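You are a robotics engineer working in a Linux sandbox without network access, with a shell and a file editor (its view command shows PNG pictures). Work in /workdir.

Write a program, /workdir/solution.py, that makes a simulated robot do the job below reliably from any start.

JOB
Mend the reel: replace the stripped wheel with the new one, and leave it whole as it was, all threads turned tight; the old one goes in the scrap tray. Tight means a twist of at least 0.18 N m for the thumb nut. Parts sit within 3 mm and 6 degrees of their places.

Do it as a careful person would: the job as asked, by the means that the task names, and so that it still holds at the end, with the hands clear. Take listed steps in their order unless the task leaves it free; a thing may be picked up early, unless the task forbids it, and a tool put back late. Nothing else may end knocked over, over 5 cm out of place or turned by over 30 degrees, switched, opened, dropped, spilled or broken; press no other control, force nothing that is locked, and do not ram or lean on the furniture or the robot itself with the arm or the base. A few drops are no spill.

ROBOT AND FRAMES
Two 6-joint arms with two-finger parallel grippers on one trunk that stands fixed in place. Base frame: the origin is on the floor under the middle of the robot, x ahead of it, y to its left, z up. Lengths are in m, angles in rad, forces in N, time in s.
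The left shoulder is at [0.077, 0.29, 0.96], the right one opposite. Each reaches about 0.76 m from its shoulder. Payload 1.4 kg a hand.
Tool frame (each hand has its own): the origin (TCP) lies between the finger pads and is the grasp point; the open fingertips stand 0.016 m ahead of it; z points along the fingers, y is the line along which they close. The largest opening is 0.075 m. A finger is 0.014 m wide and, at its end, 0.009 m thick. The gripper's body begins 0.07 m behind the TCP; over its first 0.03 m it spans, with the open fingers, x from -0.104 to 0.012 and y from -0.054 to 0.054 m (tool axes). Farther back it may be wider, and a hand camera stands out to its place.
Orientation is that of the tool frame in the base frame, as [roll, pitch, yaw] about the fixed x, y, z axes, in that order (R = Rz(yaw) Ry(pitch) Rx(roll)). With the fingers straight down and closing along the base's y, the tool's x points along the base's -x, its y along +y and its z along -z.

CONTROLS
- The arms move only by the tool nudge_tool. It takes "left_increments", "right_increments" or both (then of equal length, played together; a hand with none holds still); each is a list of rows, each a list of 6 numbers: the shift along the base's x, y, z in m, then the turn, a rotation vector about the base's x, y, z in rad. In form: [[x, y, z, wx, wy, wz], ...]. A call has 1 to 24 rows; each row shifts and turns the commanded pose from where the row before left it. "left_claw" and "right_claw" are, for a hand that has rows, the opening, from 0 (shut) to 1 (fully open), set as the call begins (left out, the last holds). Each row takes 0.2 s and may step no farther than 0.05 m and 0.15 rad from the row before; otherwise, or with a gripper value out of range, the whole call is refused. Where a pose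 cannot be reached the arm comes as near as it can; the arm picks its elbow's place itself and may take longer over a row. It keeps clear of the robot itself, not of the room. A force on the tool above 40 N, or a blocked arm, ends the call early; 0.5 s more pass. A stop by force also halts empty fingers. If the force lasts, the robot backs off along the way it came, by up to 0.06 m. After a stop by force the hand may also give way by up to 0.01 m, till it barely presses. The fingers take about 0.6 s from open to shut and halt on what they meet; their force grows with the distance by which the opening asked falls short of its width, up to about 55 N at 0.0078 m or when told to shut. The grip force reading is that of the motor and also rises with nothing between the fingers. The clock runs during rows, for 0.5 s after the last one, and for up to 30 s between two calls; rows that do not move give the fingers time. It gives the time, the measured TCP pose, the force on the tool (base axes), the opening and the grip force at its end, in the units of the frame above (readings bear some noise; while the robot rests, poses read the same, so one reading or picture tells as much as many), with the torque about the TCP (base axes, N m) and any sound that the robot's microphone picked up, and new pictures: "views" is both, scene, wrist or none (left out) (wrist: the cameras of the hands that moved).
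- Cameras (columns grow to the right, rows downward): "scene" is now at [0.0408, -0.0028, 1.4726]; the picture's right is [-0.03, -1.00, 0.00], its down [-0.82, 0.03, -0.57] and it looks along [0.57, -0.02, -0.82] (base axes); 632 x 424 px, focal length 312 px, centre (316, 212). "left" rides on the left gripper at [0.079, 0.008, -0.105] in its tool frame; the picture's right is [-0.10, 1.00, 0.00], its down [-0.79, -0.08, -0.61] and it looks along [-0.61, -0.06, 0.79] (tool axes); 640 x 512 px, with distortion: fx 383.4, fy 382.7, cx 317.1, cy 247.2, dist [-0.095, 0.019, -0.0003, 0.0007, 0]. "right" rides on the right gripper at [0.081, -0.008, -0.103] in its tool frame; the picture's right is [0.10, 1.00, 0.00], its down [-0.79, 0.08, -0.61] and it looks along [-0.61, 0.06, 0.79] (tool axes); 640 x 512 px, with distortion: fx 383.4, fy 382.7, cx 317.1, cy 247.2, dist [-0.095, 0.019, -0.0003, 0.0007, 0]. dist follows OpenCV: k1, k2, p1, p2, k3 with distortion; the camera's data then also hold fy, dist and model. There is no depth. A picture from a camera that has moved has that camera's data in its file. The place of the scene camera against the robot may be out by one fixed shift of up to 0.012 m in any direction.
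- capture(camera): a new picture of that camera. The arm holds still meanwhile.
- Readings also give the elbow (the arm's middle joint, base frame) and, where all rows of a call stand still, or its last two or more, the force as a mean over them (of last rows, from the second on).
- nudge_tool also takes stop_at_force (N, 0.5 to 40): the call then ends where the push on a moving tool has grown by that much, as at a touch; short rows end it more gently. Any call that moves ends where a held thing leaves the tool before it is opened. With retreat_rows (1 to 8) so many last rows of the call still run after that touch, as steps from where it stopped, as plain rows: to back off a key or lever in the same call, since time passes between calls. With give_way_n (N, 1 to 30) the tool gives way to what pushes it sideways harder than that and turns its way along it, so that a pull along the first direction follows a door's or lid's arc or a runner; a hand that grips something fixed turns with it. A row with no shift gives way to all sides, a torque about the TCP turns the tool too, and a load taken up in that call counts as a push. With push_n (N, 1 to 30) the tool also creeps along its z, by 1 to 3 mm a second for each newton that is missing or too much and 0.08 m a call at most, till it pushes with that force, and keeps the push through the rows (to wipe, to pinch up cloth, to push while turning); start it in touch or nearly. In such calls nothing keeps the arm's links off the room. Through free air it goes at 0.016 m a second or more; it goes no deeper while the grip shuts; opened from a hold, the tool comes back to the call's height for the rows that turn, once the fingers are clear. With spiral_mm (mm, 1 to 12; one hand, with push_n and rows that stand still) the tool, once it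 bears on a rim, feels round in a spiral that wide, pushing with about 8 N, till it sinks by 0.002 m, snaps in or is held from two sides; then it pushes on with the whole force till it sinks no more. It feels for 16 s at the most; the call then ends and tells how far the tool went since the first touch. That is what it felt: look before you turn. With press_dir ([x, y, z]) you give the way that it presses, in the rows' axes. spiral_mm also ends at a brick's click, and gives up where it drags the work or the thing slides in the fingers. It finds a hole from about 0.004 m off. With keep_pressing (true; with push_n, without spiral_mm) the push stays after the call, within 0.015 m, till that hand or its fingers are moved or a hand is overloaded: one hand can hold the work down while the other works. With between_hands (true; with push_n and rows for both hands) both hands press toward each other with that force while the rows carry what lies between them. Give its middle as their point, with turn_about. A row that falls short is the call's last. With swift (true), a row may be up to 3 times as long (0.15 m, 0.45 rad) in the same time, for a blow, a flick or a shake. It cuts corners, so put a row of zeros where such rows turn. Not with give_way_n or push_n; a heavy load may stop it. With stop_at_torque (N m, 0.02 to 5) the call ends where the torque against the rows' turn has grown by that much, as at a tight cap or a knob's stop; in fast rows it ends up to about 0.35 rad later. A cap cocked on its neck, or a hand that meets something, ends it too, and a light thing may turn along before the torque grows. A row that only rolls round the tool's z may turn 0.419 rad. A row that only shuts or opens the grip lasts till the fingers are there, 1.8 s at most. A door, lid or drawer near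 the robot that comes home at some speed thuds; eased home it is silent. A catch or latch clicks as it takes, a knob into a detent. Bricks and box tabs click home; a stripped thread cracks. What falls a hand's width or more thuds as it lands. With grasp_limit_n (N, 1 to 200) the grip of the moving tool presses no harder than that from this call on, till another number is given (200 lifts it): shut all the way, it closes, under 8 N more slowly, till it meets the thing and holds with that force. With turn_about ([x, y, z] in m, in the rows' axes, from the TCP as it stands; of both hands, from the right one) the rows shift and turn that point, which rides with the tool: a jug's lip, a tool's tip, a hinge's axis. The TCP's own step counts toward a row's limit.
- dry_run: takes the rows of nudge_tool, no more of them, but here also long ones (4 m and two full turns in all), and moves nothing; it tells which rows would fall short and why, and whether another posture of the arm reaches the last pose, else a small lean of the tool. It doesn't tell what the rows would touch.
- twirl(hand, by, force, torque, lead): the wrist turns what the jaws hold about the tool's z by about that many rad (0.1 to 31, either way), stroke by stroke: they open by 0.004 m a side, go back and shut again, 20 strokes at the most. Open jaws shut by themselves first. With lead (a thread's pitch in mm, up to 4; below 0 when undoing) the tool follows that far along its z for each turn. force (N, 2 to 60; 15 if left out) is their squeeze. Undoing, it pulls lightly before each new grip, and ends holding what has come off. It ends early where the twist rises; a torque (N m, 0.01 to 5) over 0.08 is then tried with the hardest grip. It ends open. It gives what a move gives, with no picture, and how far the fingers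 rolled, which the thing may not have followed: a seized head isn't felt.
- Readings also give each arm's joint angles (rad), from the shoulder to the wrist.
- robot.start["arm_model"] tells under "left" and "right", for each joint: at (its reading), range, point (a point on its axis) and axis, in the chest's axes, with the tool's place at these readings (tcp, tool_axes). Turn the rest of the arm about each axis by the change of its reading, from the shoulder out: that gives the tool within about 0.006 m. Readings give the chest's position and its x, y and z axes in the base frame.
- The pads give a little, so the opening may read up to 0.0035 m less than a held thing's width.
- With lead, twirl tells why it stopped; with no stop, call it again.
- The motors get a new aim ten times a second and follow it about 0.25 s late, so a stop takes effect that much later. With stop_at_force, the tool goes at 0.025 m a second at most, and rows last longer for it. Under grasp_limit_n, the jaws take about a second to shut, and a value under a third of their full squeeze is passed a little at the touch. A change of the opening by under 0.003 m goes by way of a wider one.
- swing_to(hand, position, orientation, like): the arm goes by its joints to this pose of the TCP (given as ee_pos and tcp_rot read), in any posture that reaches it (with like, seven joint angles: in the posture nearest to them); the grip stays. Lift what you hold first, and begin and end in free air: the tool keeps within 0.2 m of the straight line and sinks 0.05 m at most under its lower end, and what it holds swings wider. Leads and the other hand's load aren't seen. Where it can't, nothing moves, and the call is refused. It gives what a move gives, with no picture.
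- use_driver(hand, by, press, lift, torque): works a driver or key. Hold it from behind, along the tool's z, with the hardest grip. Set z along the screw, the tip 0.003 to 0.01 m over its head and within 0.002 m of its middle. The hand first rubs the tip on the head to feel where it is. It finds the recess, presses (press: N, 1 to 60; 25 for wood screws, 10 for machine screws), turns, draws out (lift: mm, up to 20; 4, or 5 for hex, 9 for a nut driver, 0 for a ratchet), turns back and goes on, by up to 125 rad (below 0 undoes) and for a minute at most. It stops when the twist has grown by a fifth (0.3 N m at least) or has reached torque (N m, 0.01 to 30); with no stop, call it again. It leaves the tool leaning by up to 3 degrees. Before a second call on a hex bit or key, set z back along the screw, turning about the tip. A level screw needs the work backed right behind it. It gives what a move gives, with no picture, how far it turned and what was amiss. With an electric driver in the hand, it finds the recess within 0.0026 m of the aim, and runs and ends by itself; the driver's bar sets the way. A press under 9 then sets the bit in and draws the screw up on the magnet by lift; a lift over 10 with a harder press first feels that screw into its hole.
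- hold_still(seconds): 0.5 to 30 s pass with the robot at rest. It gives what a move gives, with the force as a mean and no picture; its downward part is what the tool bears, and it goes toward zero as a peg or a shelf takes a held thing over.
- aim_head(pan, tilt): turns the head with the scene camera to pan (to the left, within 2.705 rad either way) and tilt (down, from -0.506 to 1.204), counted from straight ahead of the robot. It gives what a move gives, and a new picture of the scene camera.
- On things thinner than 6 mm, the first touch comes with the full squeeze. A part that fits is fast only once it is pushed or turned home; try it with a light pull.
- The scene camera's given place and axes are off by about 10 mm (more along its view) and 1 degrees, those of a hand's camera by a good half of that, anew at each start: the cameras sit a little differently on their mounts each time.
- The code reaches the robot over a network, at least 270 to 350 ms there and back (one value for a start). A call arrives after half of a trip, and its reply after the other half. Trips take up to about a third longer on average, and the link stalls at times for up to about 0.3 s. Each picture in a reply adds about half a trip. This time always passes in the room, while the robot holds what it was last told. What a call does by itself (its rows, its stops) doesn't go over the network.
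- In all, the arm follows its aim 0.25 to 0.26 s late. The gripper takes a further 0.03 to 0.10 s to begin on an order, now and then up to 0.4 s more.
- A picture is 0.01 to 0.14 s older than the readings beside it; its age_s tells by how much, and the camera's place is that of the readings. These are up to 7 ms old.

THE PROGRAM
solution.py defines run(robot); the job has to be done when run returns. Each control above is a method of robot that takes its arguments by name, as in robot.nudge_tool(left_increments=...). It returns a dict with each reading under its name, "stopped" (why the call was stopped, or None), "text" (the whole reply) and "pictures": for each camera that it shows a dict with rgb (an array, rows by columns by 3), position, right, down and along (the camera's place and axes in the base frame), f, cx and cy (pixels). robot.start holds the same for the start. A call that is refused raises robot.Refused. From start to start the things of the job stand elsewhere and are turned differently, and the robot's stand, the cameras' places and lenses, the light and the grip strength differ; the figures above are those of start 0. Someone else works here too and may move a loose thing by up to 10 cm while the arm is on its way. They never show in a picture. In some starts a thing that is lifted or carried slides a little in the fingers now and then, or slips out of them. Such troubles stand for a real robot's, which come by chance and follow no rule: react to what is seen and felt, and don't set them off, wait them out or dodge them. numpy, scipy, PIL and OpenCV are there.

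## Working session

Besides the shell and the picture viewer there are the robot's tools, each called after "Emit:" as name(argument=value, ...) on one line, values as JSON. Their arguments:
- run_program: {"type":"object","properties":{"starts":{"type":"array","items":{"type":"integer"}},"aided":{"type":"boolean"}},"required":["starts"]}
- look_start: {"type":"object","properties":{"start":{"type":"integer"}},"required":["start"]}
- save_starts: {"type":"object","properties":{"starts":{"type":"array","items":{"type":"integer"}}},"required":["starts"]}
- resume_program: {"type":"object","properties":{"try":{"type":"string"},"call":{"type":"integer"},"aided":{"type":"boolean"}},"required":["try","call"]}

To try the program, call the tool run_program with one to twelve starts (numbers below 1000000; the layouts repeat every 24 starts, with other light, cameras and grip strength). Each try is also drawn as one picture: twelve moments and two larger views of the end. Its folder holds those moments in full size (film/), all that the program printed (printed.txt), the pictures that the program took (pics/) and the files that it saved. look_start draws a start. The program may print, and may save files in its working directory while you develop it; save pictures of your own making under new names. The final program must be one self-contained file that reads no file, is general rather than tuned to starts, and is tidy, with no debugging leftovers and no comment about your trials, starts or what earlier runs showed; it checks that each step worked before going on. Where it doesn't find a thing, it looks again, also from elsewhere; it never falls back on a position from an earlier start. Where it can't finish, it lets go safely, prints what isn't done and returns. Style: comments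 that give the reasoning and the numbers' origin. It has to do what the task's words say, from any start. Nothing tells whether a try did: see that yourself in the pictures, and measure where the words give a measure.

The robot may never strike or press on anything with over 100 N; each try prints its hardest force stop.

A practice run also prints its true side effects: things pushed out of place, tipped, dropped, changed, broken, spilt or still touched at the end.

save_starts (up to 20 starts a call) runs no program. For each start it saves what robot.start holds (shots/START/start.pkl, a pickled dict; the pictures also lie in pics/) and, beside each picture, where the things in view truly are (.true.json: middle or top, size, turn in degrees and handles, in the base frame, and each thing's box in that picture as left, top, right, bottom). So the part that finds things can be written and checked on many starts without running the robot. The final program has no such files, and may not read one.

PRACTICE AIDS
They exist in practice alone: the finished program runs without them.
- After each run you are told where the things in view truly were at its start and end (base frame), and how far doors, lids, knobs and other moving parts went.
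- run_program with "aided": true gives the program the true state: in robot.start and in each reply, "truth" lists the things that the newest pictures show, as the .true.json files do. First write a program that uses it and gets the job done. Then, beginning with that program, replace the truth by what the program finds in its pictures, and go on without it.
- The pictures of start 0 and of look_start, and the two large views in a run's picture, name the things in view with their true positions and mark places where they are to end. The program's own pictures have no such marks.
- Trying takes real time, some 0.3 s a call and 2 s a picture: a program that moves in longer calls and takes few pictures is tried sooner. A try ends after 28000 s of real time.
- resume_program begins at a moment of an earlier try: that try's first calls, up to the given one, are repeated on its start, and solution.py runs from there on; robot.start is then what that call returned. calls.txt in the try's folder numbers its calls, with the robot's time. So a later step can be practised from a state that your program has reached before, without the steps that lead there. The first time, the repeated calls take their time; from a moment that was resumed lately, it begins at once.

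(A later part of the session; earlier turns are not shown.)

```bash
cd /workdir && cat build.sh && wc -l src/*.py ex/dev.py && cat src/a_geom.py src/b_vision.py
```

```text
#!/bin/bash
cd /workdir; cat src/[a-z]_*.py > lib.py
if [ "$1" = final ]; then cp lib.py solution.py; else cat lib.py ex/dev.py > solution.py; fi
  163 src/a_geom.py
  228 src/b_vision.py
  245 src/c_models.py
  237 src/d_arm.py
  127 src/e_bench.py
  509 src/f_job.py
   87 ex/dev.py
 1596 total
import cv2
import numpy as np
from scipy import ndimage
from scipy.spatial.transform import Rotation

MM = 0.001
DEG = np.pi / 180
UP = np.array([0.0, 0.0, 1.0])
FINGERS_DOWN = np.diag([-1.0, 1.0, -1.0])


# ------------------------------------------------------------------------------ geometry

def turn(vector):
    return cv2.Rodrigues(np.asarray(vector, float))[0]


def turn_of(matrix):
    return Rotation.from_matrix(matrix).as_rotvec()


def pose(rotation=np.eye(3), place=(0, 0, 0)):
    result = np.eye(4)
    result[:3, :3], result[:3, 3] = rotation, place
    return result


def inverse(frame):
    return pose(frame[:3, :3].T, -frame[:3, :3].T @ frame[:3, 3])


def carry(frame, points):
    return np.asarray(points, float) @ frame[:3, :3].T + frame[:3, 3]


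def gap(goal, now):
    """Shift and turn (six numbers, outer axes) that lead from one pose to another."""
    return np.r_[goal[:3, 3] - now[:3, 3], turn_of(goal[:3, :3] @ now[:3, :3].T)]


def moved(frame, step):
    return pose(turn(step[3:]) @ frame[:3, :3], frame[:3, 3] + step[:3])


def unit(vectors):
    vectors = np.asarray(vectors, float)
    return vectors / np.maximum(np.linalg.norm(vectors, axis=-1, keepdims=True), 1e-12)


def squared_up(matrix):
    return Rotation.from_matrix(matrix).as_matrix()


def wrapped(angle):
    return (angle + np.pi) % (2 * np.pi) - np.pi


def heading(angle):
    return np.stack([np.cos(angle), np.sin(angle), np.zeros_like(angle)], -1)


def bearing(vector):
    return np.arctan2(vector[1], vector[0])


def upright(place, yaw=0.0):
    return pose(turn(yaw * UP), place)


def shifted(frame, shift):
    return pose(frame[:3, :3], frame[:3, 3] + shift)


def swung(frame, rotation, pivot):
    """The frame, turned by a rotation vector about a point."""
    matrix = turn(rotation)
    return pose(matrix, pivot - matrix @ pivot) @ frame


def tilt_of(frame):
    return np.arccos(frame[2, 2].clip(-1, 1))


def levelled(frame):
    """The frame, stood upright by the shortest turn."""
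    return pose(turn(unit(np.cross(frame[:3, 2], UP)) * tilt_of(frame)) @ frame[:3, :3], frame[:3, 3])


def spread(shifts, turns, axes=np.eye(3)):
    """Covariance of a pose, from one sigma along and about each of the axes."""
    both = np.kron(np.eye(2), axes)
    return both @ np.diag(np.r_[np.ones(3) * shifts, np.ones(3) * turns] ** 2) @ both.T


def circle(count):
    return heading(2 * np.pi * (np.arange(count) + 0.5) / count)


def cylinder(radius, low, high):
    return np.r_[radius * circle(24) + low * UP, radius * circle(24) + high * UP]


def box(xs, ys, zs):
    return np.array([[x, y, z] for x in xs for y in ys for z in zs], float)


def lattice(*halves_and_steps):
    axes = [step * np.arange(-round(half / step), round(half / step) + 1) for half, step in halves_and_steps]
    return np.stack(np.meshgrid(*axes, indexing="ij"), -1).reshape(-1, len(axes))


class Chain:
    """Kinematics of one arm, from the robot's own arm model."""

    def __init__(self, start, side):
        model = start["arm_model"][side]
        self.used = [i for i, (low, high) in enumerate(model["range"]) if high > low]
        self.zero = np.array(model["at"])[self.used]
        self.low, self.high = np.array(model["range"])[self.used].T
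        self.points = np.array(model["point"])[self.used] + start["chest position"]
        self.axes = unit(np.array(model["axis"])[self.used])
        self.tool = pose(squared_up(np.array(model["tool_axes"]).T),
                         np.add(model["tcp"], start["chest position"]))

    def forward(self, joints):
        """Tool pose, and the place and direction of every joint's axis."""
        frame, points, axes = np.eye(4), [], []
        for axis, point, angle in zip(self.axes, self.points, joints - self.zero):
            points.append(carry(frame, point))
            axes.append(frame[:3, :3] @ axis)
            rotation = turn(axis * angle)
            frame = frame @ pose(rotation, point - rotation @ point)
        return frame @ self.tool, np.array(points), np.array(axes)

    def tool_at(self, joints):
        return self.forward(joints)[0]

    def jacobian(self, joints):
        tool, points, axes = self.forward(joints)
        return tool, np.hstack([np.cross(axes, tool[:3, 3] - points), axes]).T

    def solve(self, goal, joints):
        """Joint angles for a pose, range ignored; None where the arm is too short."""
        joints = np.array(joints, float)
        for _ in range(50):
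            tool, jacobian = self.jacobian(joints)
            error = gap(goal, tool)
            if np.abs(error).max() < 1e-6:
                return joints
            step = np.linalg.solve(jacobian.T @ jacobian + 1e-6 * np.eye(6), jacobian.T @ error)
            joints += step * min(1.0, 0.3 / np.abs(step).max())
        return None

    def facing(self, joints, goal):
        """The same joints, with the last one rolled so that the tool faces much as it does at goal."""
        tool, _, axes = self.forward(joints)
        return joints + np.eye(6)[5] * (gap(goal, tool)[3:] @ axes[5])

    def slack(self, joints):
        """Angle left to the nearest end of any joint's range."""
        return -1.0 if joints is None else np.minimum(joints - self.low, self.high - joints).min()


# ------------------------------------------------------------------------------ pictures

class View:
    """A picture with its lens and the camera's pose (x right, y down, z along the view)."""

    def __init__(self, picture, frame=None):
        self.rgb = np.asarray(picture["rgb"])[..., :3].astype(np.float32)
        self.tones = 16 * np.sqrt(self.rgb)  # spreads the darks, where the nut and fingers are
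        self.height, self.width = self.rgb.shape[:2]
        self.lens = np.array([[picture["f"], 0, picture["cx"]],
                              [0, picture.get("fy", picture["f"]), picture["cy"]], [0, 0, 1.0]])
        self.distortion = np.array(picture.get("dist", np.zeros(5)), float)
        axes = np.array([picture["right"], picture["down"], picture["along"]]).T
        self.frame = pose(squared_up(axes), picture["position"]) if frame is None else frame
        self.hidden = np.zeros((self.height, self.width), np.uint8)

    @property
    def eye(self):
        return self.frame[:3, 3]

    def project(self, points):
        local = (np.asarray(points, float) - self.eye) @ self.frame[:3, :3]
        depth = np.maximum(local[..., 2], 1e-3)
        x, y = local[..., 0] / depth, local[..., 1] / depth
        k1, k2, p1, p2, k3 = self.distortion
        r2 = np.minimum(x * x + y * y, 2.0)  # the polynomial holds only near the picture
        bend = 1 + r2 * (k1 + r2 * (k2 + r2 * k3))
        u = x * bend + 2 * p1 * x * y + p2 * (r2 + 2 * x * x)
        v = y * bend + 2 * p2 * x * y + p1 * (r2 + 2 * y * y)
        return np.stack([u * self.lens[0, 0] + self.lens[0, 2],
                         v * self.lens[1, 1] + self.lens[1, 2]], -1)

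    def at(self, image, pixels):
        u, v = np.moveaxis(np.round(pixels.clip(0, [self.width - 1, self.height - 1])).astype(int), -1, 0)
        return image[v, u]

    def shows(self, pixels, border=3):
        inside = ((pixels >= border) & (pixels < np.array([self.width, self.height]) - border)).all(-1)
        return inside & (self.at(self.hidden, pixels) == 0)

    def mask_of(self, points, grow=0):
        """The pixels that the convex body with these corners covers."""
        mask = np.zeros_like(self.hidden)
        hull = cv2.convexHull(np.round(self.project(points).clip(-4000, 4000)).astype(np.int32))
        cv2.fillConvexPoly(mask, hull, 1)
        if grow:
            cv2.polylines(mask, [hull], True, 1, 2 * grow)
        return mask

    def share_of(self, colour, points):
        """The share of those points in sight that have a colour, and the share that is in sight."""
        pixels = self.project(points)
        seen = self.shows(pixels)
        return (self.at(colour(self.rgb), pixels) & seen).sum() / max(seen.sum(), 1), seen.mean()


# The colours are ratios of channels, which hold through changes of exposure and a mild cast.

def channels(rgb):
    return np.moveaxis(rgb + 1, -1, 0)


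def teal(rgb):
    red, green, blue = channels(rgb)
    return (green > 1.12 * red) & (blue > 1.12 * red) & (blue < 1.4 * green) & (green > 30)


def warm(rgb):
    red, green, blue = channels(rgb)
    return (red > 1.15 * green) & (red > 1.4 * blue) & (red > 60)


def orange(rgb):
    red, green, blue = channels(rgb)
    return warm(rgb) & (green - blue > 0.13 * (red - blue))


def scarlet(rgb):
    return warm(rgb) & ~orange(rgb)


def azure(rgb):
    red, green, blue = channels(rgb)
    return (blue > 1.4 * green) & (blue > 1.6 * red) | (blue > 235) & (blue > 1.3 * red)


def brown(rgb):
    red, green, blue = channels(rgb)
    return (red > 1.05 * green) & (red > 1.1 * blue) & (red < 1.7 * green) & (red < 225)


def pale(rgb):
    return (rgb.min(-1) > 115) & (rgb.min(-1) > 0.75 * rgb.max(-1))


def black(rgb):
    return (rgb.max(-1) < 125) & (rgb[..., 0] > 0.82 * rgb[..., 1]) & (rgb[..., 0] < 1.5 * rgb[..., 1] + 8)


# ------------------------------------------------------------------------------ fitting outlines

class Edge:
    """Points along an edge of a model, in the model's own frame.

    along is the edge's direction. In a grey image, across points to the edge's darker side; in a
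    colour image any change of colour counts. least is the weakest step, in levels per pixel, that
    passes for the edge, and scatter is how far in pixels a point may lie off by chance.
    """

    def __init__(self, points, along, across, image, least=3.0, scatter=0.4):
        self.points, self.along, self.across = points, along, across
        self.image, self.least, self.scatter = image, least, scatter

    def only(self, keep):
        return Edge(self.points[keep], self.along[keep], self.across[keep], self.image, self.least,
                    self.scatter)

    def in_picture(self, view, frame):
        pixels = view.project(carry(frame, self.points))
        tangent = view.project(carry(frame, self.points + 1e-4 * self.along)) - pixels
        side = view.project(carry(frame, self.points + 1e-4 * self.across)) - pixels
        normals = unit(tangent[:, ::-1] * [-1, 1])
        return pixels, normals * np.where((normals * side).sum(1) < 0, -1, 1)[:, None]

    def strength(self, step):
        return step if self.image.ndim == 2 else np.sqrt((step ** 2).mean(-1))

    def search(self, view, frame, reach):
        """The strongest step across each point within reach pixels, to a fraction of a pixel."""
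        pixels, normals = self.in_picture(view, frame)
        offsets = np.arange(-reach - 1, reach + 1.01, 0.25)
        places = (pixels[:, None] + offsets[:, None] * normals[:, None]).clip(-9, 4000).astype(np.float32)
        profile = cv2.remap(self.image, places, None, cv2.INTER_LINEAR, borderMode=cv2.BORDER_REPLICATE)
        step = self.strength(ndimage.gaussian_filter1d(profile[:, :-4] - profile[:, 4:], 1.5, axis=1))
        rows, best = np.arange(len(step)), step[:, 1:-1].argmax(1) + 1
        before, peak, after = (step[rows, best + k] for k in (-1, 0, 1))
        bow = np.minimum(before - 2 * peak + after, -1e-9)
        offset = offsets[best + 2] + 0.25 * (0.5 * (before - after) / bow).clip(-1, 1)
        found = pixels + offset[:, None] * normals
        visible = view.shows(pixels)
        good = visible & view.shows(found) & (peak > self.least) & (peak >= np.maximum(before, after))
        return found, normals, visible, good


def line_edge(start, end, across, count, image, **options):
    start, end = np.asarray(start, float), np.asarray(end, float)
    share = 0.08 + 0.84 * (np.arange(count)[:, None] + 0.5) / count  # corners are rounded
    return Edge(start + share * (end - start), np.tile(unit(end - start), (count, 1)),
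                np.tile(across, (count, 1)), image, **options)


def round_edge(radius, centre, count, image, darker_outside=True, **options):
    radial = circle(count)
    return Edge(radius * radial + centre, np.cross(UP, radial), radial if darker_outside else -radial,
                image, **options)


def joined(edges):
    first = edges[0]
    return Edge(*(np.concatenate([getattr(edge, name) for edge in edges])
                  for name in ("points", "along", "across")), first.image, first.least, first.scatter)


class Fit:
    """Pose of a model whose edges lie on the picture's edges.

    edges_at(frame) gives the edges that can be seen with the model at that pose. The pose may leave
    the guess as covariance allows, turning about pivot. The search narrows through reaches, and
    points that disagree with the rest lose their weight.
    """

    def __init__(self, view, edges_at, guess, covariance, reaches, start=None, pivot=None):
        pivot = guess[:3, 3] if pivot is None else pivot
        prior = np.linalg.inv(covariance)

        def frame_of(y):
            return shifted(swung(guess, y[3:], pivot), y[:3])

        offset = np.eye(4) if start is None else start @ inverse(guess)
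        x = np.r_[carry(offset, pivot) - pivot, turn_of(offset[:3, :3])]
        self.frame, self.covariance, self.count, self.share, self.strain = guess, covariance, 0, 0.0, 0.0
        self.found, self.agrees = np.zeros((0, 2)), np.zeros(0, bool)
        for reach in reaches:
            edges = [edge for edge in edges_at(frame_of(x)) if len(edge.points)]
            if not edges:
                return
            searches = [edge.search(view, frame_of(x), reach) for edge in edges]
            found, normals, visible, good = (np.concatenate(column) for column in zip(*searches))
            points = np.concatenate([edge.points for edge in edges])
            scatter = np.concatenate([np.full(len(edge.points), edge.scatter) for edge in edges])

            def misfit(y):
                return ((view.project(carry(frame_of(y), points)) - found) * normals).sum(1)

            slopes = np.stack([(misfit(x + 1e-6 * axis) - misfit(x)) / 1e-6 for axis in np.eye(6)], 1)
            for ease in (1.0, 0.6, 0.3, 0.2, 0.2):
                error = misfit(x)
                weights = good / (1 + (error / np.maximum(ease * reach, scatter)) ** 2) ** 2
                # Neighbours on an edge err together: about four points tell as much as one.
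                weights /= 4 * scatter ** 2
                stiffness = slopes.T @ (slopes * weights[:, None]) + prior
                x = x - np.linalg.solve(stiffness, slopes.T @ (weights * error) + prior @ x)
        agrees = good & (np.abs(misfit(x)) < 2.5 * scatter)
        self.frame, self.covariance = frame_of(x), np.linalg.inv(stiffness)
        self.count, self.share = int(agrees.sum()), agrees.sum() / max(visible.sum(), 1)
        self.strain = np.sqrt(x @ prior @ x)
        self.found, self.agrees = found[good], agrees[good]


def best_of(view, edges_at, frames, shifts, cap=6.0, blur=1.5):
    """That one of frames, moved by that one of shifts, at which the model's edges show best."""
    slopes, best = {}, (-np.inf, frames[0])
    for frame in frames:
        score = np.zeros(len(shifts))
        for edge in edges_at(frame):
            if id(edge.image) not in slopes:
                smooth = cv2.GaussianBlur(edge.image, (0, 0), blur)
                slopes[id(edge.image)] = np.stack([cv2.Sobel(smooth, cv2.CV_32F, *order) / -8
                                                   for order in ((1, 0), (0, 1))], -1)
            normals = edge.in_picture(view, frame)[1].astype(np.float32)
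            pixels = view.project(carry(frame, edge.points)[None] + shifts[:, None])
            step = np.einsum("sp...k,pk->sp...", view.at(slopes[id(edge.image)], pixels), normals)
            score += (edge.strength(step).clip(-cap, cap) * view.shows(pixels)).sum(1)
        if score.max() > best[0]:
            best = score.max(), shifted(frame, shifts[score.argmax()])
    return best[1]
```

```bash
cd /workdir && cat src/c_models.py src/d_arm.py
```

```text
# ------------------------------------------------------------------------------ the gripper

# Outline of the two fingers as the right hand's camera sees them (tool axes, jaws shut), triangulated
# from pictures at several openings, with the points to take on each stretch. The left hand is its
# mirror image.
FINGER_OUTLINES = (
    (1, np.array([[6.7, 25.9, -57.8], [6.3, 7.0, -11.8], [6.2, 2.45, 14.6], [5.95, 0.0, 15.65],
                  [-5.1, 0.0, 15.6], [-17.5, -0.15, 1.1], [-36.4, 1.35, -18.85]]) * MM,
     (12, 8, 1, 4, 4, 9)),
    (-1, np.array([[3.8, -25.1, -59.9], [6.0, -23.4, -49.6], [6.05, -7.5, -11.8], [5.85, -2.9, 14.85],
                   [6.2, -0.2, 15.7], [-4.75, -0.05, 15.2], [-17.45, -0.1, 1.65],
                   [-35.5, -1.35, -18.15]]) * MM,
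     (3, 12, 8, 1, 4, 4, 9)))
FULL_OPENING = 75 * MM
PINCH = np.array([0, 0, 9.5 * MM])  # where the pads take a part: 6.5 mm behind the fingertips


def finger_outlines(side, opening):
    mirror = [1, -1, 1] if side == "left" else [1, 1, 1]
    return [((corners + [0, sign * opening / 2, 0]) * mirror, counts)
            for sign, corners, counts in FINGER_OUTLINES]


def hand_points(opening):
    """Points on the outside of the fingers, the gripper's body, the wrist and the camera."""
    half = opening / 2
    return np.r_[box((-0.006, 0.007), (-half - 0.004, -half, half, half + 0.004), (0.016,)),
                 box((-0.017, 0.007), (-half - 0.008, -half, half, half + 0.008), (0.001,)),
                 box((-0.037, 0.007), (-half - 0.013, half + 0.013), (-0.02,)),
                 box((-0.104, -0.046, 0.012), (-0.06, 0, 0.06), (-0.065, -0.1, -0.16)),
                 box((0.06, 0.08, 0.1), (-0.025, 0, 0.025), (-0.09, -0.125))]


def grip_pose(point, yaw, lean):
    """The tool's pose with its pinch at a point and its fingers leaning toward the bearing yaw."""
    rotation = turn(yaw * UP) @ turn([0, -lean, 0]) @ FINGERS_DOWN
    return pose(rotation, point - rotation @ PINCH)


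def design_seat(side):
    """The hand camera's pose in the tool frame as drawn; each one really sits about 5 mm off."""
    sign = 1 if side == "left" else -1
    along, right = np.array([-0.6094, -0.0597 * sign, 0.7906]), np.array([-0.0975 * sign, 0.9952, 0])
    return pose(squared_up(np.array([right, np.cross(along, right), along]).T),
                [0.0795, 0.0078 * sign, -0.1046])


def find_seat(picture, side, opening):
    """Fits the dark fingers' outline; gives the camera's true pose in the tool frame, and the fit."""
    view = View(picture, design_seat(side))
    darkness = -view.tones.max(-1)
    edges = []
    for corners, counts in finger_outlines(side, opening):
        middle = corners[[1, -2]].mean(0)
        for start, end, count in zip(corners, corners[1:], counts):
            across = np.cross(end - start, start - view.eye)
            across *= np.sign(across @ (start - middle))
            edges.append(line_edge(start, end, unit(across), count, darkness, least=5, scatter=0.25))
    outline = joined(edges)
    shifts = lattice((15 * MM, 0.75 * MM), (15 * MM, 0.75 * MM), (22 * MM, 2 * MM)) @ view.frame[:3, :3].T
    start = best_of(view, lambda frame: [outline.only(slice(None, None, 2))], [np.eye(4)], shifts, cap=5)
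    fit = Fit(view, lambda frame: [outline], np.eye(4), spread(10 * MM, 0.8 * DEG), (6, 4, 2, 2), start,
              pivot=view.eye)
    return inverse(fit.frame) @ view.frame, fit


def hide_gripper(view, tool, side, opening):
    for corners, _ in finger_outlines(side, opening):
        root = corners[[0, -1]] + [[0, 0, -5 * MM], [-25 * MM, 0, -30 * MM]]
        pixels = view.project(carry(tool, np.r_[root[:1], corners, root[1:]]))
        outline = [np.round(pixels).astype(np.int32)]
        cv2.fillPoly(view.hidden, outline, 1)
        cv2.polylines(view.hidden, outline, True, 1, 5)
    view.hidden |= view.mask_of(carry(tool, box((-0.09, 0.012), (-0.07, 0.07), (-0.1, -0.055))), 3)


# ------------------------------------------------------------------------------ the reel's parts

class Part:
    """A round part, in a frame at the middle of its underside. Measures are given in mm.

    tubes (inner radius, outer radius, low, high) make up its bulk. rims (radius, height) and flanks
    (radius, low, high) are the edges that show, and face (radius, height) is a ring in its colour.
    It is held at the height grip, where it is width wide, and belongs at the height seat in the jig.
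    """

    def __init__(self, name, tubes, rims, flanks, colour=pale, face=(0, 0), grip=0, width=0, seat=0,
                 toothed=False):
        self.name, self.colour, self.toothed = name, colour, toothed
        self.tubes, self.rims, self.flanks = (np.array(rows) * MM for rows in (tubes, rims, flanks))
        self.face = face[0] * MM * circle(24) + face[1] * MM * UP
        self.grip, self.width, self.seat = grip * MM, width * MM, seat * MM
        self.radius, self.top = self.tubes[:, 1].max(), self.tubes[:, 3].max()
        self.hull = np.concatenate([cylinder(*tube[1:]) for tube in self.tubes])

    def covers(self, frame, points, eye, grow):
        """Which of the points the part, standing at frame, hides from the eye."""
        start = carry(inverse(frame), points)
        ray = carry(inverse(frame), eye) - start
        nearest = -(start[:, :2] * ray[:, :2]).sum(1) / np.maximum((ray[:, :2] ** 2).sum(1), 1e-12)
        covered = np.zeros(len(start), bool)
        for inner, outer, low, high in self.tubes:
            ends = np.sort([(level - start[:, 2]) / ray[:, 2] for level in (low - grow, high + grow)], 0)
            enters, leaves = ends.clip(0.004, 1)  # a point does not hide itself
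            first, least, last = (np.linalg.norm(start[:, :2] + share[:, None] * ray[:, :2], axis=1)
                                  for share in (enters, nearest.clip(enters, leaves), leaves))
            covered |= (leaves > enters) & (least < outer + grow) & (np.maximum(first, last) > inner - grow)
        return covered

    def edges(self, view, frame, others=(), teeth=True):
        eye = carry(inverse(frame), view.eye)
        options = dict(image=view.tones, least=2.5)
        edges = [round_edge(radius, height * UP, int(14 + radius / (0.7 * MM)), **options)
                 for radius, height in self.rims]
        for radius, low, high in self.flanks:
            for sign in (-1, 1):
                out = heading(bearing(eye) + sign * np.arccos(radius / max(np.hypot(*eye[:2]), radius)))
                edges.append(line_edge(radius * out + low * UP, radius * out + high * UP, out,
                                       int((high - low) / (2 * MM)), **options))
        if self.toothed and teeth:
            for angle in np.arange(TEETH) * TOOTH:
                tip, root, last_root = (radius * heading(angle + ahead) + DISC_TOP * UP for radius, ahead in
                                        ((TIP_RADIUS, 0), (ROOT_RADIUS, 0), (ROOT_RADIUS, -TOOTH)))
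                edges += [line_edge(last_root, tip, heading(angle), 2, **options),
                          line_edge(root, tip, heading(angle + np.pi / 2), 1, **options)]
        outline = joined(edges)
        points = carry(frame, outline.points)
        covered = self.covers(frame, points, view.eye, -0.3 * MM)
        return [uncovered(outline.only(~covered), frame, view, others)]

    def find(self, view, guess, covariance, others=(), pivot=None, starts=None):
        """Fits the part near a guess, after a search over three sigma of its place."""
        variances, axes = np.linalg.eigh(covariance[:3, :3])
        # Along the view a shift changes little in the picture, so it may be sought in longer steps.
        sight = unit(guess[:3, 3] - view.eye)
        steps = 0.7 * MM / np.maximum(np.linalg.norm(np.cross(axes.T, sight), axis=1), 0.2)
        halves = 3 * np.sqrt(variances)
        if np.prod(2 * halves / steps + 1) > 12000:
            halves[np.abs(axes.T @ sight).argmax() if variances[0] > 0.3 * variances[2] else 0] = 0
        start = best_of(view, lambda frame: self.edges(view, frame, others, teeth=False), starts or [guess],
                        lattice(*zip(halves, steps)) @ axes.T, cap=5, blur=1.2)
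        if self.toothed:
            phases = [start @ upright((0, 0, 0), angle) for angle in np.linspace(-0.45, 0.5, 20) * TOOTH]
            start = best_of(view, lambda frame: self.edges(view, frame, others), phases, np.zeros((1, 3)))
        fit = Fit(view, lambda frame: self.edges(view, frame, others), guess, covariance, (4, 3, 2, 1.5),
                  start, pivot)
        tint, in_sight = view.share_of(self.colour, carry(fit.frame, self.face))
        fit.sure = fit.count >= 20 and fit.share >= 0.45 and tint >= 0.4 and in_sight >= 0.2
        return fit


def uncovered(edge, frame, view, others):
    """What is left of an edge behind the other parts, given with their poses."""
    for part, place in others:
        edge = edge.only(~part.covers(place, carry(frame, edge.points), view.eye, 0.7 * MM))
    return edge


def taken_along(others, old, new):
    return [(part, new @ inverse(old) @ place) for part, place in others]


# All measures are from pictures of the parts from several sides, scaled by the lid's 80 mm. Heights
# in the jig count from the bench. Rims are a little less than the bulk, as their edges are broken.
TEETH, TIP_RADIUS, ROOT_RADIUS, DISC_TOP = 18, 24.7 * MM, 20.5 * MM, 7 * MM
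TOOTH = 2 * np.pi / TEETH
WHEEL_SHAPE = dict(tubes=[(5.3, 24.5, 0, 7), (5.3, 12, 7, 25)], rims=[(11.8, 25), (5.6, 25), (11.9, 7)],
                   flanks=[(12, 8, 24)], face=(8.7, 25), grip=18, width=24, seat=18, toothed=True)
OLD_WHEEL = Part("stripped wheel", colour=brown, **WHEEL_SHAPE)
NEW_WHEEL = Part("new wheel", colour=azure, **WHEEL_SHAPE)
LID = Part("lid", tubes=[(5.3, 36.5, 0, 5), (5.3, 40, 5, 8), (5.3, 13, 8, 23)],
           rims=[(40.1, 8), (13, 8.5), (12.6, 23), (5.6, 23)], flanks=[(13, 9, 22)],
           face=(30, 8), grip=18.5, width=26, seat=39)
NUT = Part("thumb nut", tubes=[(4.1, 8, 0, 6.5), (4.1, 13.7, 6.5, 14.8)],
           rims=[(13.55, 14.55), (4.06, 15.55), (13.6, 6.5)], flanks=[(13.85, 7, 14)],
           colour=black, face=(9, 15), grip=12.5, width=28, seat=62)
CASE = Part("case", tubes=[(0, 40, 14, 18), (37, 40, 18, 44), (0, 5, 18, 62), (0, 4, 62, 76)],
            rims=[(40.05, 44), (3.3, 76)], flanks=[(5, 46, 61), (4, 63, 75)], face=(38.5, 44))
STUD_TOP = CASE.top
PITCH, THREAD = 1.25 * MM, 7.5 * MM  # the nut comes free of the thread that far above its seat


# ------------------------------------------------------------------------------ plate and tray

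class Slab:
    """A box of warm colour that stands on the bench; xs, ys and top are its extent in its frame."""

    def __init__(self, xs, ys, top, colour, taper=0):
        self.xs, self.ys, self.top, self.taper = np.array(xs) * MM, np.array(ys) * MM, top * MM, taper * MM
        self.colour = colour
        self.hull = box(self.xs, self.ys, (0, self.top))
        corners = self.hull[[0, 4, 6, 2]]
        self.sides = [(a, b, unit(np.cross(b - a, UP))) for a, b in zip(corners, np.roll(corners, -1, 0))]

    def outline(self, view, frame, image):
        """Its outline against the bench: the foot of the sides that face the eye, else their top."""
        eye = carry(inverse(frame), view.eye)
        rises = [self.top * UP if (eye - a) @ out < 0 else -self.taper * out for a, _, out in self.sides]
        return joined([line_edge(a + rise, b + rise, out, 16, image, least=8, scatter=1.0)
                       for (a, b, out), rise in zip(self.sides, rises)])

    def rim(self, image):
        return joined([line_edge(a + self.top * UP, b + self.top * UP, out, 24, image, least=8)
                       for a, b, out in self.sides])

    def find(self, view, guess, covariance, pivot=None, others=(), yaws=(0,), step=2 * MM, reaches=(16, 10, 6, 3)):
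        # Whatever is not bench counts for most, so that a white label does not break the outline.
        image = cv2.GaussianBlur(np.float32(35 * warm(view.rgb) + 65 * ~teal(view.rgb)), (0, 0), 1.0)

        def edges_at(frame):
            return [uncovered(self.outline(view, frame, image), frame, view, taken_along(others, guess, frame))]

        lever = 0 if pivot is None else np.linalg.norm(pivot - guess[:3, 3])
        half = 2.5 * (np.sqrt(covariance[:3, :3].trace() / 2) + lever * np.sqrt(covariance[3:, 3:].trace() / 3))
        half = np.clip(half, 3 * step, 25 * step)
        start = best_of(view, edges_at, [guess @ upright((0, 0, 0), yaw) for yaw in yaws],
                        lattice((half, step), (half, step), (0, step)), cap=10, blur=0.2 * reaches[0])
        return Fit(view, edges_at, guess, covariance, reaches, start, pivot)


# The jig's frame stands on the bench under the reel's post, with x toward the case's lug.
PLATE = Slab((-62, 72), (-70, 70), 14, orange)
TRAY = Slab((-60, 60), (-60, 60), 30, scarlet, taper=3)
TRAY_FLOOR, TRAY_INSIDE = 4 * MM, 56 * MM
SCREWS = [np.array([x, y, 14.7]) * MM for x in (-54, 64) for y in (-62, 62)]
SCREW_RADIUS = 3.9 * MM
LUG = box((0.038, 0.066), (-0.028, 0.028), (0.014, 0.032))  # with the two blocks that flank it
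BLOCKS = box((0.050, 0.054, 0.058), (-0.022, -0.019, 0.019, 0.022), (0.026,))


def find_plate(view, guess, covariance, pivot, others):
    """Fits the plate by its colour, then finely by the rim of its top and by its four screws."""
    rough = PLATE.find(view, guess, covariance, pivot, others,
                       yaws=np.array([0, -4, 4]) * DEG if covariance[5, 5] > (2 * DEG) ** 2 else (0,))
    red = np.ascontiguousarray(view.rgb[..., 0])  # in red the top outshines flanks, bench and screws
    screws = joined([round_edge(SCREW_RADIUS, centre, 12, red, darker_outside=False, least=8, scatter=0.3)
                     for centre in SCREWS])
    lug = view.mask_of(carry(rough.frame, LUG), 2)
    edges = [uncovered(edge.only(view.at(lug, edge.in_picture(view, rough.frame)[0]) == 0), rough.frame,
                       view, taken_along(others, guess, rough.frame)) for edge in (PLATE.rim(red), screws)]
    fit = Fit(view, lambda frame: edges, guess, covariance, (7, 4, 3, 2), rough.frame, pivot)
    fit.sure = fit.count >= 25 and fit.share >= 0.75
    return fit


# ------------------------------------------------------------------------------ one arm

class Trouble(Exception):
    """A step did not go as it should; the message says what was seen."""


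class Misreading:
    """How far the tool truly is from where the motors read it, learnt from pictures of the plate.

    A Gaussian process: zero errors and sag of the joints and a shift of the whole scene hold
    everywhere, a smaller share only in like postures, and backlash only until a joint moves again.
    """

    ZERO = np.array([0.6, 0.8, 0.8, 2.0, 2.0, 2.5]) * DEG
    SAG = np.array([0, 1.2, 1.2, 2.0, 0, 0]) * DEG  # per metre of lever
    LOCAL = np.array([0.08, 0.1, 0.12, 0.25, 0.25, 0.3]) * DEG
    BACKLASH = np.array([0.15, 0.05, 0.06, 0.12, 0.17, 0.2]) * DEG

    def __init__(self, chain):
        self.chain, self.fixes = chain, []
        self.kernel, self.weights = None, None

    def features(self, joints, travel):
        tool, points, _ = self.chain.forward(joints)
        jacobian = self.chain.jacobian(joints)[1]
        levers = np.linalg.norm((tool[:3, 3] - points)[:, :2], axis=1)
        scene = np.c_[12 * MM * np.eye(6)[:, :3], np.r_[np.cross(UP, tool[:3, 3] - [0.45, 0, 0]), UP] * DEG]
        seat = np.kron(np.diag([1 * MM, 0.4 * DEG]), tool[:3, :3])
        return np.c_[jacobian * self.ZERO, jacobian * self.SAG * levers, scene, seat], jacobian, joints, travel

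    def likeness(self, one, other):
        near = np.exp(-0.5 * (((one[2] - other[2]) / [0.4, 0.3, 0.3, 0.4, 0.4, 0.9]) ** 2).sum())
        unmoved = np.exp(-np.abs(one[3] - other[3]) / 0.02)
        return one[0] @ other[0].T + (one[1] * (near * self.LOCAL ** 2 + unmoved * self.BACKLASH ** 2)) @ other[1].T

    def learn(self, joints, travel, error, covariance):
        # A new fix replaces an older one from much the same posture, so that the list stays short.
        older = [fix for fix in self.fixes[:-2] if np.abs(fix[0][2] - joints).max() > 0.03]
        self.fixes = older[-20:] + self.fixes[-2:] + [(self.features(joints, travel), error, covariance)]
        self.kernel = np.block([[self.likeness(one[0], other[0]) + (one[2] if one is other else 0)
                                 for other in self.fixes] for one in self.fixes])
        self.weights = np.linalg.solve(self.kernel, np.concatenate([fix[1] for fix in self.fixes]))

    def expected(self, joints, travel):
        here = self.features(joints, travel)
        return np.hstack([self.likeness(here, fix[0]) for fix in self.fixes]) @ self.weights if self.fixes \
            else np.zeros(6)

    def doubt(self, joints, travel):
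        here = self.features(joints, travel)
        if not self.fixes:
            return self.likeness(here, here)
        cross = np.hstack([self.likeness(here, fix[0]) for fix in self.fixes])
        return self.likeness(here, here) - cross @ np.linalg.solve(self.kernel, cross.T)


def line(start, goal, step, least=2):
    """Poses on the straight way to a goal, a row apart. The last rows slow down."""
    way = gap(goal, start)
    count = int(max(np.ceil(np.linalg.norm(way[:3]) / step), np.ceil(np.linalg.norm(way[3:]) / 0.1), least))
    shares = np.r_[np.arange(1, count), count - 0.35, count] / count
    return [moved(start, share * way) for share in shares]


class Arm:
    """Moves the true tool, not the read one, and makes up for the friction in the joints.

    A joint starts to move only when its command leads it by some play, which is its friction over its
    stiffness. So every path is worked out in the joints, with the play added in the way each one runs.
    """

    def __init__(self, robot, side):
        self.robot, self.side = robot, side
        self.chain = Chain(robot.start, side)
        self.shoulder = self.chain.points[0]
        self.misreading = Misreading(self.chain)
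        self.play = np.array([4, 11, 7.5, 4, 4, 6]) * 1e-3  # typical, in rad; refined as the arm works
        self.lead, self.travel = np.zeros(6), np.zeros(6)
        self.joints, self.seat, self.opening, self.twist, self.tool = None, None, FULL_OPENING, 0.0, None
        self.note(robot.start)

    def note(self, reply):
        """Takes in the readings. The tool's pose has more digits than the angles and sharpens them."""
        joints = np.array(reply[self.side + "_joint angles"])[self.chain.used]
        tool, jacobian = self.chain.jacobian(joints)
        read = pose(Rotation.from_euler("xyz", reply[self.side + "_tcp_rot"]).as_matrix(), reply[self.side + "_ee_pos"])
        weights = 1 / np.r_[[1e-4] * 3, [6e-4] * 3]
        joints = joints + np.linalg.lstsq(np.r_[jacobian * weights[:, None], np.eye(6) / 7e-4],
                                          np.r_[gap(read, tool) * weights, np.zeros(6)], rcond=None)[0]
        if self.joints is not None:
            self.travel = self.travel + np.maximum(np.abs(joints - self.joints) - 5e-4, 0)
        self.joints = joints
        self.opening, self.twist = reply[self.side + "_width"], reply[self.side + "_ft_torque"][2]
        self.tool = moved(self.chain.tool_at(joints), self.misreading.expected(joints, self.travel))

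    @property
    def pinch(self):
        return carry(self.tool, PINCH)

    @property
    def doubt(self):
        return self.misreading.doubt(self.joints, self.travel)

    def correct(self, true_tool, covariance):
        read = self.chain.tool_at(self.joints)
        self.misreading.learn(self.joints, self.travel, gap(true_tool, read), covariance)
        self.tool = moved(read, self.misreading.expected(self.joints, self.travel))

    def joints_for(self, goal, joints, rounds=2):
        for _ in range(rounds):
            error = self.misreading.expected(joints, self.travel + np.abs(joints - self.joints))
            joints = self.chain.solve(moved(goal, -error), joints)
            if joints is None:
                break
        return joints

    def reaches(self, goal):
        """Whether a pose is within reach, with 12 mm and some angle in every joint to spare."""
        outward = unit(goal[:3, 3] - self.shoulder)
        guess = np.array([bearing(outward), 0.6, 1.4, 0.6, np.pi / 2, 0])
        joints = self.joints_for(shifted(goal, 12 * MM * outward), self.chain.facing(guess, goal))
        return self.chain.slack(joints) > 0.07

    def send(self, rows, opening=None, **options):
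        aim = self.chain.tool_at(self.joints + self.lead)
        options[self.side + "_increments"] = [[float(value) for value in row] for row in rows]
        if opening is not None:
            options[self.side + "_claw"] = float(opening / FULL_OPENING)
        reply = self.robot.nudge_tool(**options)
        self.note(reply)
        for row in rows:
            aim = moved(aim, row)
        commanded = None if reply["stopped"] else self.chain.solve(aim, self.joints)
        self.lead = np.zeros(6) if commanded is None else commanded - self.joints
        return reply

    def follow(self, poses, free=True, **options):
        """Runs through poses; gives why the robot stopped on the way, if it did.

        After a move in free air, a lead beyond the play can only be drift of the command and is
        forgotten. In touch with something it is a force, and the next move takes it back.
        """
        start, first_lead = self.joints, self.lead
        joints, anchor, lead = start, start, self.lead.clip(-self.play, self.play)
        aim, rows = self.chain.tool_at(start + self.lead), []
        for goal in poses:
            joints = self.joints_for(goal, joints)
            if self.chain.slack(joints) < 0:
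                raise Trouble(f"the {self.side} arm cannot reach {goal[:3, 3].round(3)}")
            runs = np.abs(joints - anchor) > 5e-4
            lead = np.where(runs, np.sign(joints - anchor) * self.play, lead)
            anchor = np.where(runs, joints, anchor)
            row = gap(self.chain.tool_at(anchor + lead), aim)
            parts = int(max(np.linalg.norm(row[:3]) / 0.048, np.linalg.norm(row[3:]) / 0.148)) + 1
            rows += [row / parts] * parts
            aim = moved(aim, row)
        rows.append(np.zeros(6))
        for first in range(0, len(rows), 24):
            stopped = self.send(rows[first:first + 24], **options)["stopped"]
            if stopped:
                return stopped
        if free:
            if np.abs(anchor - start).max() < 0.1:  # on a short way, a shortfall on turning back is play
                turned_back = np.abs(lead - first_lead) > 1.5 * self.play
                shortfall = (np.sign(lead) * (anchor - self.joints)).clip(-4e-3, 4e-3)
                self.play = (self.play + 0.2 * shortfall * turned_back).clip(1e-3, 0.03)
            self.forget_drift()
        return None

    def forget_drift(self):
        self.lead = self.lead.clip(-self.play, self.play)

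    def run(self, poses, **options):
        stopped = self.follow(poses, **options)
        if stopped:
            raise Trouble(f"the {self.side} arm was stopped: {stopped}")

    def go(self, goal, step=20 * MM):
        self.run(line(self.tool, goal, step))

    def miss(self, goal):
        """How far the pinch is from where it is at goal, a degree of turn counting as 0.7 mm."""
        return max(np.linalg.norm(carry(goal, PINCH) - self.pinch),
                   np.linalg.norm(gap(goal, self.tool)[3:]) * 0.7 * MM / DEG)

    def settle(self, goal, within=0.7 * MM, tries=5):
        for _ in range(tries):
            if self.miss(goal) < within:
                break
            self.go(goal, 6 * MM)

    def lower(self, goal, step=3 * MM, beyond=2.5 * MM):
        """Feels its way straight down to a pose and a little beyond; gives the height left above it.

        The arm gives by about 1.5 mm for each newton, so a step that is held up presses gently.
        """
        height, stalls = self.tool[2, 3] - goal[2, 3], 0
        for _ in range(60):
            if height < -beyond or stalls == 2:
                break
            stride = step if height > 2 * step and not stalls else 3 * MM + 2 * MM * stalls
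            self.run(line(self.tool, shifted(goal, (height - stride) * UP), 3 * MM), free=False)
            sunk, height = height - (self.tool[2, 3] - goal[2, 3]), self.tool[2, 3] - goal[2, 3]
            stalls = stalls + 1 if sunk < 0.25 * stride else 0
            if sunk > 0.7 * stride:
                self.forget_drift()
        return height

    def rise(self, height, step=8 * MM):
        """Goes straight up in steps, each of which takes back what the one before strayed."""
        start = self.tool
        for share in np.linspace(0, 1, int(np.ceil(height / step)) + 1)[1:]:
            self.run(line(self.tool, shifted(start, share * height * UP), 4 * MM))

    def relax(self):
        """Takes the command back to where the joints are, so that the hand does not jump on opening."""
        excess = gap(self.chain.tool_at(self.joints + self.lead.clip(-0.5 * self.play, 0.5 * self.play)),
                     self.chain.tool_at(self.joints + self.lead))
        parts = int(max(np.linalg.norm(excess[:3]) / 0.01, np.linalg.norm(excess[3:]) / 0.05)) + 1
        self.send([excess / parts] * parts + [np.zeros(6)])

    def open(self, opening):
        self.send([np.zeros(6)] * 3, opening)

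    def shut(self, force):
        self.send([np.zeros(6)] * 4, 0.0, grasp_limit_n=force)

    def holds(self, part):
        """The pads give, so a held part reads up to 3.5 mm under its width."""
        return part.width - 5 * MM < self.opening < part.width + 2.5 * MM

    def look(self):
        view = View(self.robot.capture(camera=self.side)["pictures"][self.side], self.tool @ self.seat)
        hide_gripper(view, self.tool, self.side, self.opening)
        return view
```

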